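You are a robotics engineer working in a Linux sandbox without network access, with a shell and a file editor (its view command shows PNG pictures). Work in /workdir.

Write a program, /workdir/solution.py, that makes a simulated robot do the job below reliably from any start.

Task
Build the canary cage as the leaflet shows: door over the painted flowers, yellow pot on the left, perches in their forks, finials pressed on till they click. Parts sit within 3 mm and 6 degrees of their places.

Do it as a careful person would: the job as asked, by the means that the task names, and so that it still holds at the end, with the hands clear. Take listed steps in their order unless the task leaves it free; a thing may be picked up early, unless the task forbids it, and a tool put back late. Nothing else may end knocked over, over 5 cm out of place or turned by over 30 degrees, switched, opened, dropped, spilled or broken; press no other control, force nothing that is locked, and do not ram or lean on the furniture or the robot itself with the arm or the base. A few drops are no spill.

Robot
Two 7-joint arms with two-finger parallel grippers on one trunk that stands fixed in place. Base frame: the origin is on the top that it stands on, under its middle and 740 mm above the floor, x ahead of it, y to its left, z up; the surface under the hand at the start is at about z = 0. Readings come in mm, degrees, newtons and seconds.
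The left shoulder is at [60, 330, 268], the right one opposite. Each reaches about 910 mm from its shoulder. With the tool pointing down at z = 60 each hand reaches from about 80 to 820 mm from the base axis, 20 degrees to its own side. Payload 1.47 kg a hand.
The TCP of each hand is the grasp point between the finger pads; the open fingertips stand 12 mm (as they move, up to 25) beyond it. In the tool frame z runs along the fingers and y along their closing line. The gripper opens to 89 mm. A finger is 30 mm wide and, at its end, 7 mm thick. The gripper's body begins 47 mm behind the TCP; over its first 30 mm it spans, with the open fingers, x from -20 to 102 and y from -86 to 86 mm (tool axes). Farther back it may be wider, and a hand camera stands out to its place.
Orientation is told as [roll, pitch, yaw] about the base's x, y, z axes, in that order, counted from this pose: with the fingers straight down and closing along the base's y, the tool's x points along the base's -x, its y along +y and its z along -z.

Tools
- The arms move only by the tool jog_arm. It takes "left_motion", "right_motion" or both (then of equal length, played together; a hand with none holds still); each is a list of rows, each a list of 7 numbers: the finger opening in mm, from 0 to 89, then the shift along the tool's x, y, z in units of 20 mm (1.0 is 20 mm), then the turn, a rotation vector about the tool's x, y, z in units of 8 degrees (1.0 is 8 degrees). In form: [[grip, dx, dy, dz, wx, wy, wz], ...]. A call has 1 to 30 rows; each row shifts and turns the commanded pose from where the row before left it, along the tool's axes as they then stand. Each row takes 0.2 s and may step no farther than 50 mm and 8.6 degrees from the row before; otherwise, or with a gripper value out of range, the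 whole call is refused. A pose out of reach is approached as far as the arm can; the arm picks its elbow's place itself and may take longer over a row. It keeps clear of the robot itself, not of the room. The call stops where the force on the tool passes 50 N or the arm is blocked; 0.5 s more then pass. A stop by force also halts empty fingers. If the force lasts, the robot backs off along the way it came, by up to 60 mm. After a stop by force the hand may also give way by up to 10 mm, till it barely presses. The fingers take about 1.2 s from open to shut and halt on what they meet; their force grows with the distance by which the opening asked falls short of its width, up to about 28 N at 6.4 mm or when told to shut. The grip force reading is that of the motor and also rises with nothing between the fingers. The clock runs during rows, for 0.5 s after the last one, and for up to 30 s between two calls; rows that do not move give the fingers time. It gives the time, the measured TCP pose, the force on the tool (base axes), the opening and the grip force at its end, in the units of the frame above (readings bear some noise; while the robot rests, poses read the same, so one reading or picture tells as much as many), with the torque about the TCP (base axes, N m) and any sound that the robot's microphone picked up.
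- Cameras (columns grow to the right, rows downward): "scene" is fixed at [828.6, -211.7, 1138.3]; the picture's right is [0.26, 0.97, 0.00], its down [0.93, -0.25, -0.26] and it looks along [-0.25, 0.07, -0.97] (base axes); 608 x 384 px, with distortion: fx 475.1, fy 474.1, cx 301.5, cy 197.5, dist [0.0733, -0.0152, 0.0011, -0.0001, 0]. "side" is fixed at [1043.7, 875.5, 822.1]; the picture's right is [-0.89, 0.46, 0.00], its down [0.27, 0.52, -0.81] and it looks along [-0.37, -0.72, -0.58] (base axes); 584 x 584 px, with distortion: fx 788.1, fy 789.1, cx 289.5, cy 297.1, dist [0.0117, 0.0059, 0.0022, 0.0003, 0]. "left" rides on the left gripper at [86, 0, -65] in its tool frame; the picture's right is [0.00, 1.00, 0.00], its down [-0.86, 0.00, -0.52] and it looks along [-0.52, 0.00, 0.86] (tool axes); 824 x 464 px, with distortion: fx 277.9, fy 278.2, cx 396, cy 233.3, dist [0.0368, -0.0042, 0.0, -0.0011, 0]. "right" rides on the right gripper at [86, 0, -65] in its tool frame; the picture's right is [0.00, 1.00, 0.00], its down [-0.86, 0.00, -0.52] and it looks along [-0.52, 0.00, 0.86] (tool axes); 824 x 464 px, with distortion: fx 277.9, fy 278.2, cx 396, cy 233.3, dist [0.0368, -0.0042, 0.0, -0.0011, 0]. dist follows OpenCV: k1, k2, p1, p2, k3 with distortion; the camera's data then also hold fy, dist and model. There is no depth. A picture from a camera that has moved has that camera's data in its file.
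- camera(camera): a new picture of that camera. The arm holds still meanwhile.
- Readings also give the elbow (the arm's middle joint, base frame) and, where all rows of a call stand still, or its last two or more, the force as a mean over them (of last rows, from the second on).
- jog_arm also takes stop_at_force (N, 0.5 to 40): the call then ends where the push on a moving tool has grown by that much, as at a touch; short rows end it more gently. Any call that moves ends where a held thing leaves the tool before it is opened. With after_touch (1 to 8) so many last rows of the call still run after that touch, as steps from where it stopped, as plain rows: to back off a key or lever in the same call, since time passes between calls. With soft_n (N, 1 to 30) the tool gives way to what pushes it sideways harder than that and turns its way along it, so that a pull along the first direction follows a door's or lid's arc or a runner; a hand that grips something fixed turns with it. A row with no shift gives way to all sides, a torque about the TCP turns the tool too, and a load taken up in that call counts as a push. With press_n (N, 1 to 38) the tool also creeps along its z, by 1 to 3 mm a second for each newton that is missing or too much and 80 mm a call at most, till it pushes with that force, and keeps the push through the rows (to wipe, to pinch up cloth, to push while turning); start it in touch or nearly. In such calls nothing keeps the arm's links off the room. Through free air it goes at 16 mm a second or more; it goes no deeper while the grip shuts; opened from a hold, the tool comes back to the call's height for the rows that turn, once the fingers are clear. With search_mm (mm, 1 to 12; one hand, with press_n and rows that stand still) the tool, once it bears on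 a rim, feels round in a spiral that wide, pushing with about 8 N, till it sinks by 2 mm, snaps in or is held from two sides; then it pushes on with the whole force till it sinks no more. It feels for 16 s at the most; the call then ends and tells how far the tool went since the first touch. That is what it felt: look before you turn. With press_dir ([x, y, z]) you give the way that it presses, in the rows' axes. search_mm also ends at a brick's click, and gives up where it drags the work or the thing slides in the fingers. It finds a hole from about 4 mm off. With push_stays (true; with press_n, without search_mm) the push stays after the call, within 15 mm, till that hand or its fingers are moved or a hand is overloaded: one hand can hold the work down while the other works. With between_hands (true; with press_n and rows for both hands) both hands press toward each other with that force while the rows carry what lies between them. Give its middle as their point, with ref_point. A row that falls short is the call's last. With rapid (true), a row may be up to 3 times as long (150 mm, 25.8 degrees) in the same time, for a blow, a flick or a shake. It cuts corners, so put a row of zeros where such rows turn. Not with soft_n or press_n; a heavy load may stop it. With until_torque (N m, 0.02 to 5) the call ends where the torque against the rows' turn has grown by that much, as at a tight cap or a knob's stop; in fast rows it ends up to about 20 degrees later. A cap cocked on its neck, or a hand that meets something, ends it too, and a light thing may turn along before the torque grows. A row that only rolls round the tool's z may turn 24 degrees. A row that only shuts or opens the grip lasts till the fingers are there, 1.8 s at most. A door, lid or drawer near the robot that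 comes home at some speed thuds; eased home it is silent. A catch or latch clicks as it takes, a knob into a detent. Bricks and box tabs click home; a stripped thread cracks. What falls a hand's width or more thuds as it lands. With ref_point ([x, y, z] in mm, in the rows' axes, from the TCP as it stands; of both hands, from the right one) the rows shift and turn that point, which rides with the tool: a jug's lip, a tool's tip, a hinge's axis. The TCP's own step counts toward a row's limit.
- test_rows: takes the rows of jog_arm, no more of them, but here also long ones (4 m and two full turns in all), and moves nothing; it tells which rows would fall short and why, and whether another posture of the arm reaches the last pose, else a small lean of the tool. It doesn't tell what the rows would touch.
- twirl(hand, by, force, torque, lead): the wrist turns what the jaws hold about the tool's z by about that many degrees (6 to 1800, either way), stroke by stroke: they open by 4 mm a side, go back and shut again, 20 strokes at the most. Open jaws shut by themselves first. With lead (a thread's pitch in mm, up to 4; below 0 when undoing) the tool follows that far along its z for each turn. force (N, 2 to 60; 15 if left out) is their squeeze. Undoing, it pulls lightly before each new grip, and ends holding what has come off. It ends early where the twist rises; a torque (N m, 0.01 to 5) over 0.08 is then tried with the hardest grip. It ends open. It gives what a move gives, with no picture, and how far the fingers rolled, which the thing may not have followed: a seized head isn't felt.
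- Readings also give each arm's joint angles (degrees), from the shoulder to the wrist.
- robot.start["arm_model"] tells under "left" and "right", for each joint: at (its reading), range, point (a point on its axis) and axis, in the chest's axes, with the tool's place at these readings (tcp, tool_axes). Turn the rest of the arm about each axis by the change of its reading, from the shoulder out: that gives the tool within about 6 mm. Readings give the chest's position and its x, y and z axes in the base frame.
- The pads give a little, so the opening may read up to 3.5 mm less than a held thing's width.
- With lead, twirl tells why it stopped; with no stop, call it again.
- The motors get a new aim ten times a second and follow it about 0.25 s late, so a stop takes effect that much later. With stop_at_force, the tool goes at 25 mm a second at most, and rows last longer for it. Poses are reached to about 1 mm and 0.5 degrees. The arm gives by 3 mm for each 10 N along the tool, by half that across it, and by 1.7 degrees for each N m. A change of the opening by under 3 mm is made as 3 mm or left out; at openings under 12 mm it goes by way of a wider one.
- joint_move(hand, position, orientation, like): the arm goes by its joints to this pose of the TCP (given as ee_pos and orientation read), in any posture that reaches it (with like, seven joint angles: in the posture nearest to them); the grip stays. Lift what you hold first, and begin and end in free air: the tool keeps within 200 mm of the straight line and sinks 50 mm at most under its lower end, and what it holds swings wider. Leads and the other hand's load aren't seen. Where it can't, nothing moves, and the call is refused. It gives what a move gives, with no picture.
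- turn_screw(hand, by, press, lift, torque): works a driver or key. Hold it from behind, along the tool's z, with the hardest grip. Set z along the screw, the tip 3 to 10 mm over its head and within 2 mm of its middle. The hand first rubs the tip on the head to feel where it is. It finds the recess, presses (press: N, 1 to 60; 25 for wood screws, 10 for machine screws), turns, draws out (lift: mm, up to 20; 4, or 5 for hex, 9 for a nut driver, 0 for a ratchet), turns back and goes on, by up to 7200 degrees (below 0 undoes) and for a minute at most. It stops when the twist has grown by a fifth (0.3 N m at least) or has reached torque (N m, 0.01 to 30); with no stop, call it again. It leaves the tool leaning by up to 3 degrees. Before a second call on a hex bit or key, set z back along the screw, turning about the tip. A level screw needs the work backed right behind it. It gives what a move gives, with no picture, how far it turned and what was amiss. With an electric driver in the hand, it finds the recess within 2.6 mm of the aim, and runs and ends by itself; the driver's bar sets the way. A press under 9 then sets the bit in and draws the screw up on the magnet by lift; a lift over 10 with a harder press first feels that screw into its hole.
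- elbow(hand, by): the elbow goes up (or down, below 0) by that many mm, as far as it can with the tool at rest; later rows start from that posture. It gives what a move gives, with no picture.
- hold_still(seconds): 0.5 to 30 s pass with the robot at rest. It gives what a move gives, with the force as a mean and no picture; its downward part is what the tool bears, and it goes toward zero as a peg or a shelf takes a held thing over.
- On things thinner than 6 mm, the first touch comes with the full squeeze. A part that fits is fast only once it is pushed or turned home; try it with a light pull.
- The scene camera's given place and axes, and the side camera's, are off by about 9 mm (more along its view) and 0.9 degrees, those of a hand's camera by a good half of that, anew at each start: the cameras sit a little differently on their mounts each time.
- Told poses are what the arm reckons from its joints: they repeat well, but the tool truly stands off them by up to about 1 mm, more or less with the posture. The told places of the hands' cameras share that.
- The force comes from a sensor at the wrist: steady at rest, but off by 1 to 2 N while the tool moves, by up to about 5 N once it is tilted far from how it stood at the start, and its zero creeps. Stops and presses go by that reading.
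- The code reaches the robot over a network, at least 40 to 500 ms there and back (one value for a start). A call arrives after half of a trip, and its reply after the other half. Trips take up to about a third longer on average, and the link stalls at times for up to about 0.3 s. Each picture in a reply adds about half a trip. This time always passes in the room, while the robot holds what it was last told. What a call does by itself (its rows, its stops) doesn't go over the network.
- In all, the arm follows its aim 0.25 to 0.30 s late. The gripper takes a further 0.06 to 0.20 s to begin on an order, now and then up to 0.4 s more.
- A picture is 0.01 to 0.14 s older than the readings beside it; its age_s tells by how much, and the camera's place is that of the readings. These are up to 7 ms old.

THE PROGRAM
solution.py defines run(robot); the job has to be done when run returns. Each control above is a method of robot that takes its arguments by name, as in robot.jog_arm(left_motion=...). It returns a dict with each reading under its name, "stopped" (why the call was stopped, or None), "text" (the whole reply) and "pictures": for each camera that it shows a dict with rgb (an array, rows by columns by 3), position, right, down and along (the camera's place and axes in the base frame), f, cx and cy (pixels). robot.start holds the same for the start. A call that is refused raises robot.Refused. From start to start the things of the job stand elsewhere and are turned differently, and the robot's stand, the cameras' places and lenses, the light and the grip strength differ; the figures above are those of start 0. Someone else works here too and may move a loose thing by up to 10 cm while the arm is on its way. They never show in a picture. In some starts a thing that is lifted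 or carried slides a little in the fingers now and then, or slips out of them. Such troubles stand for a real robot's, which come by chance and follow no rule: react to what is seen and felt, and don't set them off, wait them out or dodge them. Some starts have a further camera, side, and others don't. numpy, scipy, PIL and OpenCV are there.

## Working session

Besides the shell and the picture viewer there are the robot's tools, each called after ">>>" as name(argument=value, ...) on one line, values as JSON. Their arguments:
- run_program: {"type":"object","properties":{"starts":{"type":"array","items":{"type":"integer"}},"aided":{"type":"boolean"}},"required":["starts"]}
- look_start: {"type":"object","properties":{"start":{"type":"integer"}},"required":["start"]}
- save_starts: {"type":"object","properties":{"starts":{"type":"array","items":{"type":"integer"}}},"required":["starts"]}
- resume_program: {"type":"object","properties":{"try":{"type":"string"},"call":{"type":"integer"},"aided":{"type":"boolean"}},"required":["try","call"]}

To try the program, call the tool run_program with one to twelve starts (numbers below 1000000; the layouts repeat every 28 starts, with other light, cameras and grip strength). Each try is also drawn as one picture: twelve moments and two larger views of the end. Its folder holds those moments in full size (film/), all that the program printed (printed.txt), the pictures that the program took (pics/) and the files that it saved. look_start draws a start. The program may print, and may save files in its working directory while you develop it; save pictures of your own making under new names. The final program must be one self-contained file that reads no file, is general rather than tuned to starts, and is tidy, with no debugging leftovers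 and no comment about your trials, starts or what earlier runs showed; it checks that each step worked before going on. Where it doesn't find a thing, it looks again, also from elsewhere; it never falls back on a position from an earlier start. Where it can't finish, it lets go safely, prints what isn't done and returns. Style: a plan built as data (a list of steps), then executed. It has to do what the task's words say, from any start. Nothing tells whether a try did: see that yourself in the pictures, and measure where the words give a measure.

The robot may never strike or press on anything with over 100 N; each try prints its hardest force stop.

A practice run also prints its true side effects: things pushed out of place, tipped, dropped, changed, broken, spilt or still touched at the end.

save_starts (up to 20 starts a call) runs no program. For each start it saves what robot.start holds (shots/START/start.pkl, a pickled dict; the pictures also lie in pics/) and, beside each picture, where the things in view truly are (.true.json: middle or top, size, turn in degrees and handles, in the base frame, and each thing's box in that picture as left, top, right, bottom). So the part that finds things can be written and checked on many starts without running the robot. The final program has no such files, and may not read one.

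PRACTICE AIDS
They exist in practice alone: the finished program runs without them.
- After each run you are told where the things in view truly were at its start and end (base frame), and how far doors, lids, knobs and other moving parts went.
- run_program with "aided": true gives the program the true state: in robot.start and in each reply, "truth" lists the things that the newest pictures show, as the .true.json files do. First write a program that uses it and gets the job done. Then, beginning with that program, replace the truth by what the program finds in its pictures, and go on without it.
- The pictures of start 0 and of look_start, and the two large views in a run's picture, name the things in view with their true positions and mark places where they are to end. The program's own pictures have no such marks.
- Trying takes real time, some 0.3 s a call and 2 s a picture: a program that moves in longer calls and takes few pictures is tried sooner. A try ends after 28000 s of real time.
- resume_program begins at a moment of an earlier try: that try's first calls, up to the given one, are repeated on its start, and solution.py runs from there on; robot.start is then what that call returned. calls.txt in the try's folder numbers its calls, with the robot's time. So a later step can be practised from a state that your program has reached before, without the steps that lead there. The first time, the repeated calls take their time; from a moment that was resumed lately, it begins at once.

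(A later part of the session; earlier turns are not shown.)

```bash
cd /workdir; ls; ls dev runs; cat dev/lib0.py dev/lib1.py
```

```text
dev
pics
runs
shots
solution.py
start0
v
dev:
e4.pkl
lib0.py
lib1.py
meas.py
mont.py
t1.py
t2.py
t3.py
t4.py
t5.py
truth.py

runs:
003_start4
004_start4
005_start4
006_start4
007_start4
import numpy as np, cv2, pickle, json, os, time
from scipy.spatial.transform import Rotation as Rot
R0=np.diag([-1.,1,-1])
def rpy(r,p,y): return Rot.from_euler('xyz',[r,p,y],degrees=True).as_matrix()@R0
def to_rpy(R): return Rot.from_matrix(R@R0).as_euler('xyz',degrees=True)
class Bot:
    def __init__(s,robot):
        s.r=robot; s.last=robot.start; s.grip={'left':89,'right':89}; s.shots=[]
    def pose(s,h): return np.array(s.last[h+'_ee_pos'],float), rpy(*s.last[h+'_orientation'])
    def rows(s,h,p,R,grip,step=40,ang=8):
        p0,Ra=s.pose(h)
        rv=Rot.from_matrix(Ra.T@R).as_rotvec(degrees=True)
        n=int(max(1,np.ceil(np.linalg.norm(p-p0)/step),np.ceil(np.linalg.norm(rv)/ang)))
        out=[];Rc=Ra
        for i in range(n):
            out.append([grip,*(Rc.T@(p-p0)/n/20),*(rv/n/8)])
            Rc=Rc@Rot.from_rotvec(rv/n,degrees=True).as_matrix()
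        return [[float(v) for v in r] for r in out]
    def go(s,h,p,R=None,grip=None,step=40,**kw):
        p=np.array(p,float)
        if R is None: R=s.pose(h)[1]
        if grip is not None: s.grip[h]=grip
        rows=s.rows(h,p,R,s.grip[h],step)
        for i in range(0,len(rows),30):
            s.last=s.r.jog_arm(**{h+'_motion':rows[i:i+30]},**kw)
            if s.last['stopped']: break
        q,Rq=s.pose(h)
        print(h,'go',p.round(1),to_rpy(R).round(1),'->',q,s.last[h+'_orientation'],'j',s.last[h+'_joint angles'],'F',s.last[h+'_contact_force'],'w',s.last[h+'_grip_width'],s.last['stopped'],'t',s.last['time'],list(s.last['pictures']))
        return s.last
    def jm(s,h,p,R,**kw):
        try:
            s.last=s.r.joint_move(hand=h,position=[float(v) for v in p],orientation=[float(v) for v in to_rpy(R)],**kw)
            print(h,'jm',s.last[h+'_ee_pos'],s.last[h+'_orientation'],'j',s.last[h+'_joint angles'],s.last['stopped'],'t',s.last['time'])
        except s.r.Refused as e: print('refused',e)
    def cam(s,c):
        r=s.r.camera(camera=c); return r['pictures'][c]
class Kin:
    def __init__(s,m,chest=np.array([0,0,268.])):
        s.at=np.array(m['at']);s.rng=np.array(m['range']);s.pt=np.array(m['point'])+chest;s.ax=np.array(m['axis'],float)
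        s.ax/=np.linalg.norm(s.ax,axis=1)[:,None]
        s.tcp=np.array(m['tcp'])+chest; s.R=Rot.from_matrix(np.array(m['tool_axes']).T).as_matrix()
    def fk(s,q):
        R=np.eye(3);t=np.zeros(3);P=[];A=[]
        Rs=Rot.from_rotvec(s.ax*(np.array(q)-s.at)[:,None],degrees=True).as_matrix()
        for i in range(7):
            P.append(R@s.pt[i]+t);A.append(R@s.ax[i])
            t=t+R@(s.pt[i]-Rs[i]@s.pt[i]);R=R@Rs[i]
        return R@s.tcp+t,R@s.R,np.array(P),np.array(A)
    def ik(s,p,R,q0,j3=0.,it=60):
        q=np.array(q0,float)
        for _ in range(it):
            pp,RR,P,A=s.fk(q)
            e=np.r_[p-pp,200*Rot.from_matrix(R@RR.T).as_rotvec()]
            J=np.vstack([np.cross(A,pp-P).T,200*A.T])
            Jp=J.T@np.linalg.inv(J@J.T+100*np.eye(6))
            n=np.zeros(7);n[2]=np.radians(j3-q[2])*.5
            d=Jp@e+(np.eye(7)-Jp@J)@n
            d*=min(1,.4/max(np.abs(d).max(),1e-9))
            q+=np.degrees(d)
            q[6]=(q[6]+180)%360-180
            q[:6]=np.clip(q[:6],s.rng[:6,0],s.rng[:6,1])
            if np.abs(d).max()<1e-4: break
        return q,np.linalg.norm(e)
class Bot(Bot):
    def __init__(s,robot):
        super().__init__(robot); s.cmd={h:s.pose(h) for h in('left','right')}
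        s.K={h:Kin(robot.start['arm_model'][h]) for h in('left','right')}
    def show(s,h,tag=''):
        L=s.last
        print(tag,h[0],L[h+'_ee_pos'],L[h+'_orientation'],'F',L[h+'_contact_force'],'T',L[h+'_torque'],'w',L[h+'_grip_width'],L[h+'_finger_force'],'t',L['time'],L['stopped'] or '')
    def go(s,h,p=None,R=None,grip=None,step=40,wait=0,tag='go',**kw):
        p0,Ra=s.cmd[h]
        p=p0 if p is None else np.array(p,float)
        if R is None: R=Ra
        if grip is not None: s.grip[h]=grip
        rv=Rot.from_matrix(Ra.T@R).as_rotvec(degrees=True)
        n=int(max(1,np.ceil(np.linalg.norm(p-p0)/step),np.ceil(np.linalg.norm(rv)/8)))
        rows=[];Rc=Ra
        for i in range(n):
            rows.append([float(v) for v in [s.grip[h],*(Rc.T@(p-p0)/n/20),*(rv/n/8)]])
            Rc=Rc@Rot.from_rotvec(rv/n,degrees=True).as_matrix()
        rows+=[[s.grip[h],0,0,0,0,0,0]]*wait
        s.cmd[h]=(p,R)
        for i in range(0,len(rows),30):
            s.last=s.r.jog_arm(**{h+'_motion':rows[i:i+30]},**kw)
            if s.last['stopped'] or 'press_n' in kw: s.cmd[h]=s.pose(h);break
        s.show(h,f'{tag} {p.round(1)}')
        return s.last
    def rel(s,h,d,**kw): return s.go(h,s.cmd[h][0]+d,**kw)
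    def hold(s,h,t=.5):
        s.last=s.r.hold_still(seconds=t); s.show(h,'hold')
    def jm(s,h,p,R):
        q,e=s.K[h].ik(np.array(p,float),R,[0,0,0,100,0,70,0])
        super().jm(h,p,R,like=[float(v) for v in q]); s.cmd[h]=(np.array(p,float),R)
    def cam(s,c):
        r=s.r.camera(camera=c); s.truth=r.get('truth'); p=r['pictures'][c]
        print('  cam',c,p['position'],p['age_s']); return p
    def tr(s,name):
        T=s.truth['things'] if isinstance(s.truth,dict) else s.truth
        print('  truth',[(t['centre'],t['yaw'],t['tilt']) for t in T if t['name']==name])
```

```bash
cd /workdir; cat dev/meas.py dev/truth.py dev/mont.py; cat shots/4/pics/000_scene.true.json | head -150
```

```text
"""dev-only: measure dimensions by fitting parametric wireframes to pictures"""
import numpy as np, cv2, json
from scipy.spatial.transform import Rotation as Rot
from scipy.optimize import least_squares
np.set_printoptions(precision=2,suppress=True,linewidth=200)
class V:
    def __init__(s,f):
        j=json.load(open(f.replace('.png','.json'))); s.f=f
        s.bgr=cv2.imread(f); s.img=cv2.GaussianBlur((s.bgr.astype(np.float32)/128)**2*128,(0,0),.6)
        s.R0=Rot.from_matrix(np.array([j['right'],j['down'],j['along']]).T).as_matrix(); s.p0=np.array(j['position'])
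        s.K=np.array([j['f'],j['fy']]);s.c=np.array([j['cx'],j['cy']]);s.d=j['dist']; s.set(np.zeros(6))
    def set(s,e):
        s.p=s.p0+s.R0@e[:3]; s.R=s.R0@Rot.from_rotvec(e[3:6],degrees=True).as_matrix()
        s.ex=e[6:] if len(e)>6 else np.zeros(3)
    def proj(s,P):
        c=(np.atleast_2d(P)-s.p)@s.R; x,y=c[:,0]/c[:,2],c[:,1]/c[:,2]; r=x*x+y*y;k1,k2,p1,p2,k3=s.d
        g=1+k1*r+k2*r*r+k3*r**3
        return np.c_[x*g+2*p1*x*y+p2*(r+2*x*x),y*g+p1*(r+2*y*y)+2*p2*x*y]*s.K*(1+s.ex[0]/100)+s.c+s.ex[1:]
    def ray(s,uv):
        K=np.array([[s.K[0],0,s.c[0]],[0,s.K[1],s.c[1]],[0,0,1]])
        n=cv2.undistortPoints(np.array(uv,float).reshape(-1,1,2),K,np.array(s.d,float)).reshape(-1,2)
        return np.c_[n,np.ones(len(n))]@s.R.T
    def hit(s,uv,z,ax=2):
        r=s.ray(uv); return s.p+r*((z-s.p[ax])/r[:,ax])[:,None]
def seg(a,b,n=12):
    a,b=np.array(a,float),np.array(b,float);t=np.linspace(.12,.88,n)[:,None]
    return np.c_[a+(b-a)*t,np.tile((b-a)/np.linalg.norm(b-a),(n,1))]
def rect(cx,cy,z,sx,sy,n=12):
    c=[(cx-sx/2,cy-sy/2,z),(cx+sx/2,cy-sy/2,z),(cx+sx/2,cy+sy/2,z),(cx-sx/2,cy+sy/2,z)]
    return np.vstack([seg(c[i],c[(i+1)%4],n) for i in range(4)])
def circ(cx,cy,z,r,n=24):
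    a=np.arange(n)*2*np.pi/n
    return np.c_[cx+r*np.cos(a),cy+r*np.sin(a),z+0*a,-np.sin(a),np.cos(a),0*a]
def place(S,x,y,z,yaw):
    R=Rot.from_euler('z',yaw,degrees=True).as_matrix()
    return np.c_[S[:,:3]@R.T+[x,y,z],S[:,3:]@R.T]
def match(v,S,r):
    u=v.proj(S[:,:3]);t=v.proj(S[:,:3]+.5*S[:,3:])-u;t/=np.linalg.norm(t,axis=1)[:,None];n=np.c_[-t[:,1],t[:,0]]
    o=np.arange(-r-1,r+1.01,.5)
    pr=0
    for k in(-1,0,1):
        q=(u[:,None]+n[:,None]*o[None,:,None]+k*t[:,None]).astype(np.float32)
        pr=pr+cv2.remap(v.img,q[...,0],q[...,1],cv2.INTER_LINEAR)/3
    g=np.linalg.norm(pr[:,2:]-pr[:,:-2],axis=2);o=o[1:-1]
    i=g[:,1:-1].argmax(1)+1;I=np.arange(len(u));a,b,c=g[I,i-1],g[I,i],g[I,i+1]
    d=o[i]+.25*(a-c)/np.minimum(a-2*b+c,-1e-6)
    h,w=v.img.shape[:2]
    ok=(b>3)&(b>=a)&(b>=c)&(u[:,0]>3)&(u[:,0]<w-3)&(u[:,1]>3)&(u[:,1]<h-3)&((S[:,:3]-v.p)@v.R[:,2]>20)&(pr.max(2).min(1)>-1)&(pr.max(2).max(1)>15)
    return u+n*d[:,None],n,ok
def fit(views,model,par,free,e,free_e=(),rs=(8,5,3,2,1.5,1.5),quiet=False):
    par=dict(par);e=np.array(e,float);fe=list(free_e)
    def unpack(x):
        p=dict(par);p.update(zip(free,x));ee=e.copy();ee[fe]=x[len(free):];return p,ee
    x=np.r_[[par[k] for k in free],e[fe]]
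    for r in rs:
        p,ee=unpack(x);S=model(p);M=[]
        for v in views: v.set(ee);M.append(match(v,S,r))
        def res(x):
            p,ee=unpack(x);S=model(p);o=[]
            for v,(m,n,ok) in zip(views,M):
                v.set(ee);o.append(((v.proj(S[ok,:3])-m[ok])*n[ok]).sum(1))
            return np.concatenate(o)
        s=least_squares(res,x,loss='cauchy',f_scale=max(r/6,.25),diff_step=None,x_scale=1.);x=s.x
    p,ee=unpack(x)
    for v in views: v.set(ee)
    if not quiet: print({k:round(float(p[k]),2) for k in free},'e',ee,'n',len(s.fun),'med',np.median(np.abs(s.fun)).round(3))
    return p,ee
def draw(v,S,box=None,sc=3):
    im=cv2.resize(v.bgr,None,fx=sc,fy=sc,interpolation=cv2.INTER_CUBIC)
    if S is not None:
      for u in v.proj(S[:,:3]):
        if abs(u).max()<3000: cv2.circle(im,tuple(int(round(((a+.5)*sc-.5)*8)) for a in u),8,(255,0,255),-1,cv2.LINE_AA,3)
    if box: im=im[box[1]*sc:box[3]*sc,box[0]*sc:box[2]*sc]
    return im
def ortho(v,o,ax,ay,w,h,sc):
    xs,ys=np.meshgrid(np.arange(w[0],w[1],1/sc),np.arange(h[1],h[0],-1/sc))
    u=v.proj(o+xs.reshape(-1,1)*ax+ys.reshape(-1,1)*ay).reshape(*xs.shape,2).astype(np.float32)
    im=cv2.remap(v.bgr,u[...,0],u[...,1],cv2.INTER_CUBIC)
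    for x in range(int(np.ceil(w[0]/10))*10,w[1],10): cv2.line(im,(int((x-w[0])*sc),0),(int((x-w[0])*sc),9999),(255,255,0) if x else (0,0,255),1)
    for y in range(int(np.ceil(h[0]/10))*10,h[1],10):
        cv2.line(im,(0,int((h[1]-y)*sc)),(9999,int((h[1]-y)*sc)),(255,255,0),1);cv2.putText(im,str(y),(2,int((h[1]-y)*sc)-2),0,.4,(0,255,255))
    return im
import json,glob,pickle
def things(s):
    out=[]
    for f in sorted(glob.glob(f'/workdir/shots/{s}/pics/*.true.json')):
        for t in json.load(open(f))['things']:
            if not any(o['name']==t['name'] and o['centre']==t['centre'] for o in out): out.append(t)
    return out
if __name__=='__main__':
    import sys
    for s in map(int,sys.argv[1:]):
        st=pickle.load(open(f'/workdir/shots/{s}/start.pkl','rb'))
        print('---',s,list(st['pictures']),st['left_ee_pos'],st['right_ee_pos'])
        for t in things(s):
            print('  ',t['name'],[int(v) for v in t['centre']],'yaw',t['yaw'],'tilt',t['tilt'], t['size'] if s==1 else '', {k:v for k,v in t.items() if k not in('name','centre','yaw','tilt','size','box','foot_top_z')} or '')
import cv2,numpy as np,sys
def mont(files,cols,out,scale=1.0,labels=None):
    ims=[cv2.imread(f) if isinstance(f,str) else f for f in files]
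    ims=[cv2.resize(i,None,fx=scale,fy=scale,interpolation=cv2.INTER_AREA if scale<1 else cv2.INTER_CUBIC) for i in ims]
    h=max(i.shape[0] for i in ims);w=max(i.shape[1] for i in ims)
    rows=(len(ims)+cols-1)//cols
    M=np.zeros((rows*h,cols*w,3),np.uint8)
    for k,i in enumerate(ims):
        y,x=k//cols*h,k%cols*w
        M[y:y+i.shape[0],x:x+i.shape[1]]=i
        if labels: cv2.putText(M,str(labels[k]),(x+5,y+20),0,0.7,(0,255,255),2)
    cv2.imwrite(out,M)
{"time_s": 0.0, "things": [{"name": "cage base", "centre": [590.0, -170.0, 17.0], "size": [250.0, 180.0, 34.0], "yaw": 90.0, "tilt": 0, "foot_top_z": [0.0, 34.0], "box": [236, 189, 342, 277]}, {"name": "floor tray", "centre": [676.0, -432.0, 23.0], "size": [170.0, 100.0, 18.0], "yaw": 86.0, "tilt": 0, "foot_top_z": [14.0, 32.0], "box": [168, 265, 240, 320]}, {"name": "cage roof", "centre": [493.0, -468.0, 65.0], "size": [244.0, 174.0, 101.0], "yaw": 86.0, "tilt": 0, "foot_top_z": [14.0, 115.0], "box": [127, 196, 225, 277]}, {"name": "corner post", "centre": [430.0, 253.0, 106.0], "size": [20.0, 20.0, 184.0], "yaw": 90.0, "tilt": 0, "foot_top_z": [14.0, 198.0], "box": [398, 106, 418, 143]}, {"name": "corner post", "centre": [485.0, 253.0, 106.0], "size": [20.0, 20.0, 184.0], "yaw": 90.0, "tilt": 0, "foot_top_z": [14.0, 198.0], "box": [405, 123, 427, 158]}, {"name": "corner post", "centre": [540.0, 253.0, 106.0], "size": [20.0, 20.0, 184.0], "yaw": 90.0, "tilt": 0, "foot_top_z": [14.0, 198.0], "box": [413, 139, 436, 174]}, {"name": "corner post", "centre": [595.0, 253.0, 106.0], "size": [20.0, 20.0, 184.0], "yaw": 90.0, "tilt": 0, "foot_top_z": [14.0, 198.0], "box": [421, 156, 446, 189]}, {"name": "door panel", "centre": [570.0, 95.0, 84.0], "size": [197.0, 24.0, 140.0], "yaw": 90.0, "tilt": 0, "foot_top_z": [14.0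, 154.0], "box": [341, 166, 414, 208]}, {"name": "back panel", "centre": [527.0, 95.0, 84.0], "size": [197.0, 20.0, 140.0], "yaw": -90.0, "tilt": 0, "foot_top_z": [14.0, 154.0], "box": [333, 148, 405, 192]}, {"name": "end panel", "centre": [470.0, 130.0, 84.0], "size": [127.0, 6.0, 140.0], "yaw": 90.0, "tilt": 0, "foot_top_z": [14.0, 154.0], "box": [350, 134, 398, 171]}, {"name": "end panel", "centre": [422.0, 130.0, 84.0], "size": [127.0, 6.0, 140.0], "yaw": 90.0, "tilt": 0, "foot_top_z": [14.0, 154.0], "box": [343, 120, 390, 157]}, {"name": "perch", "centre": [625.0, 65.0, 28.0], "size": [130.0, 12.0, 12.0], "yaw": 90.0, "tilt": 0, "foot_top_z": [22.0, 34.0], "box": [348, 206, 392, 224]}, {"name": "perch", "centre": [668.0, 65.0, 28.0], "size": [130.0, 12.0, 12.0], "yaw": 90.0, "tilt": 0, "foot_top_z": [22.0, 34.0], "box": [354, 219, 398, 238]}, {"name": "seed pot", "centre": [630.0, 180.0, 29.0], "size": [36.0, 36.0, 30.0], "yaw": 90.0, "tilt": 0, "foot_top_z": [14.0, 44.0], "box": [401, 196, 416, 211]}, {"name": "water pot", "centre": [667.0, 254.0, 29.0], "size": [36.0, 36.0, 30.0], "yaw": -9.0, "tilt": 0, "foot_top_z": [14.0, 44.0], "box": [430, 199, 446, 215]}, {"name": "finial", "centre": [748.0, -552.0, 15.0], "size": [18.0, 18.0, 29.0], "yaw": 22.0, "tilt": 0, "foot_top_z": [0.0, 29.0], "box": [162, 332, 171, 340]}]}
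```

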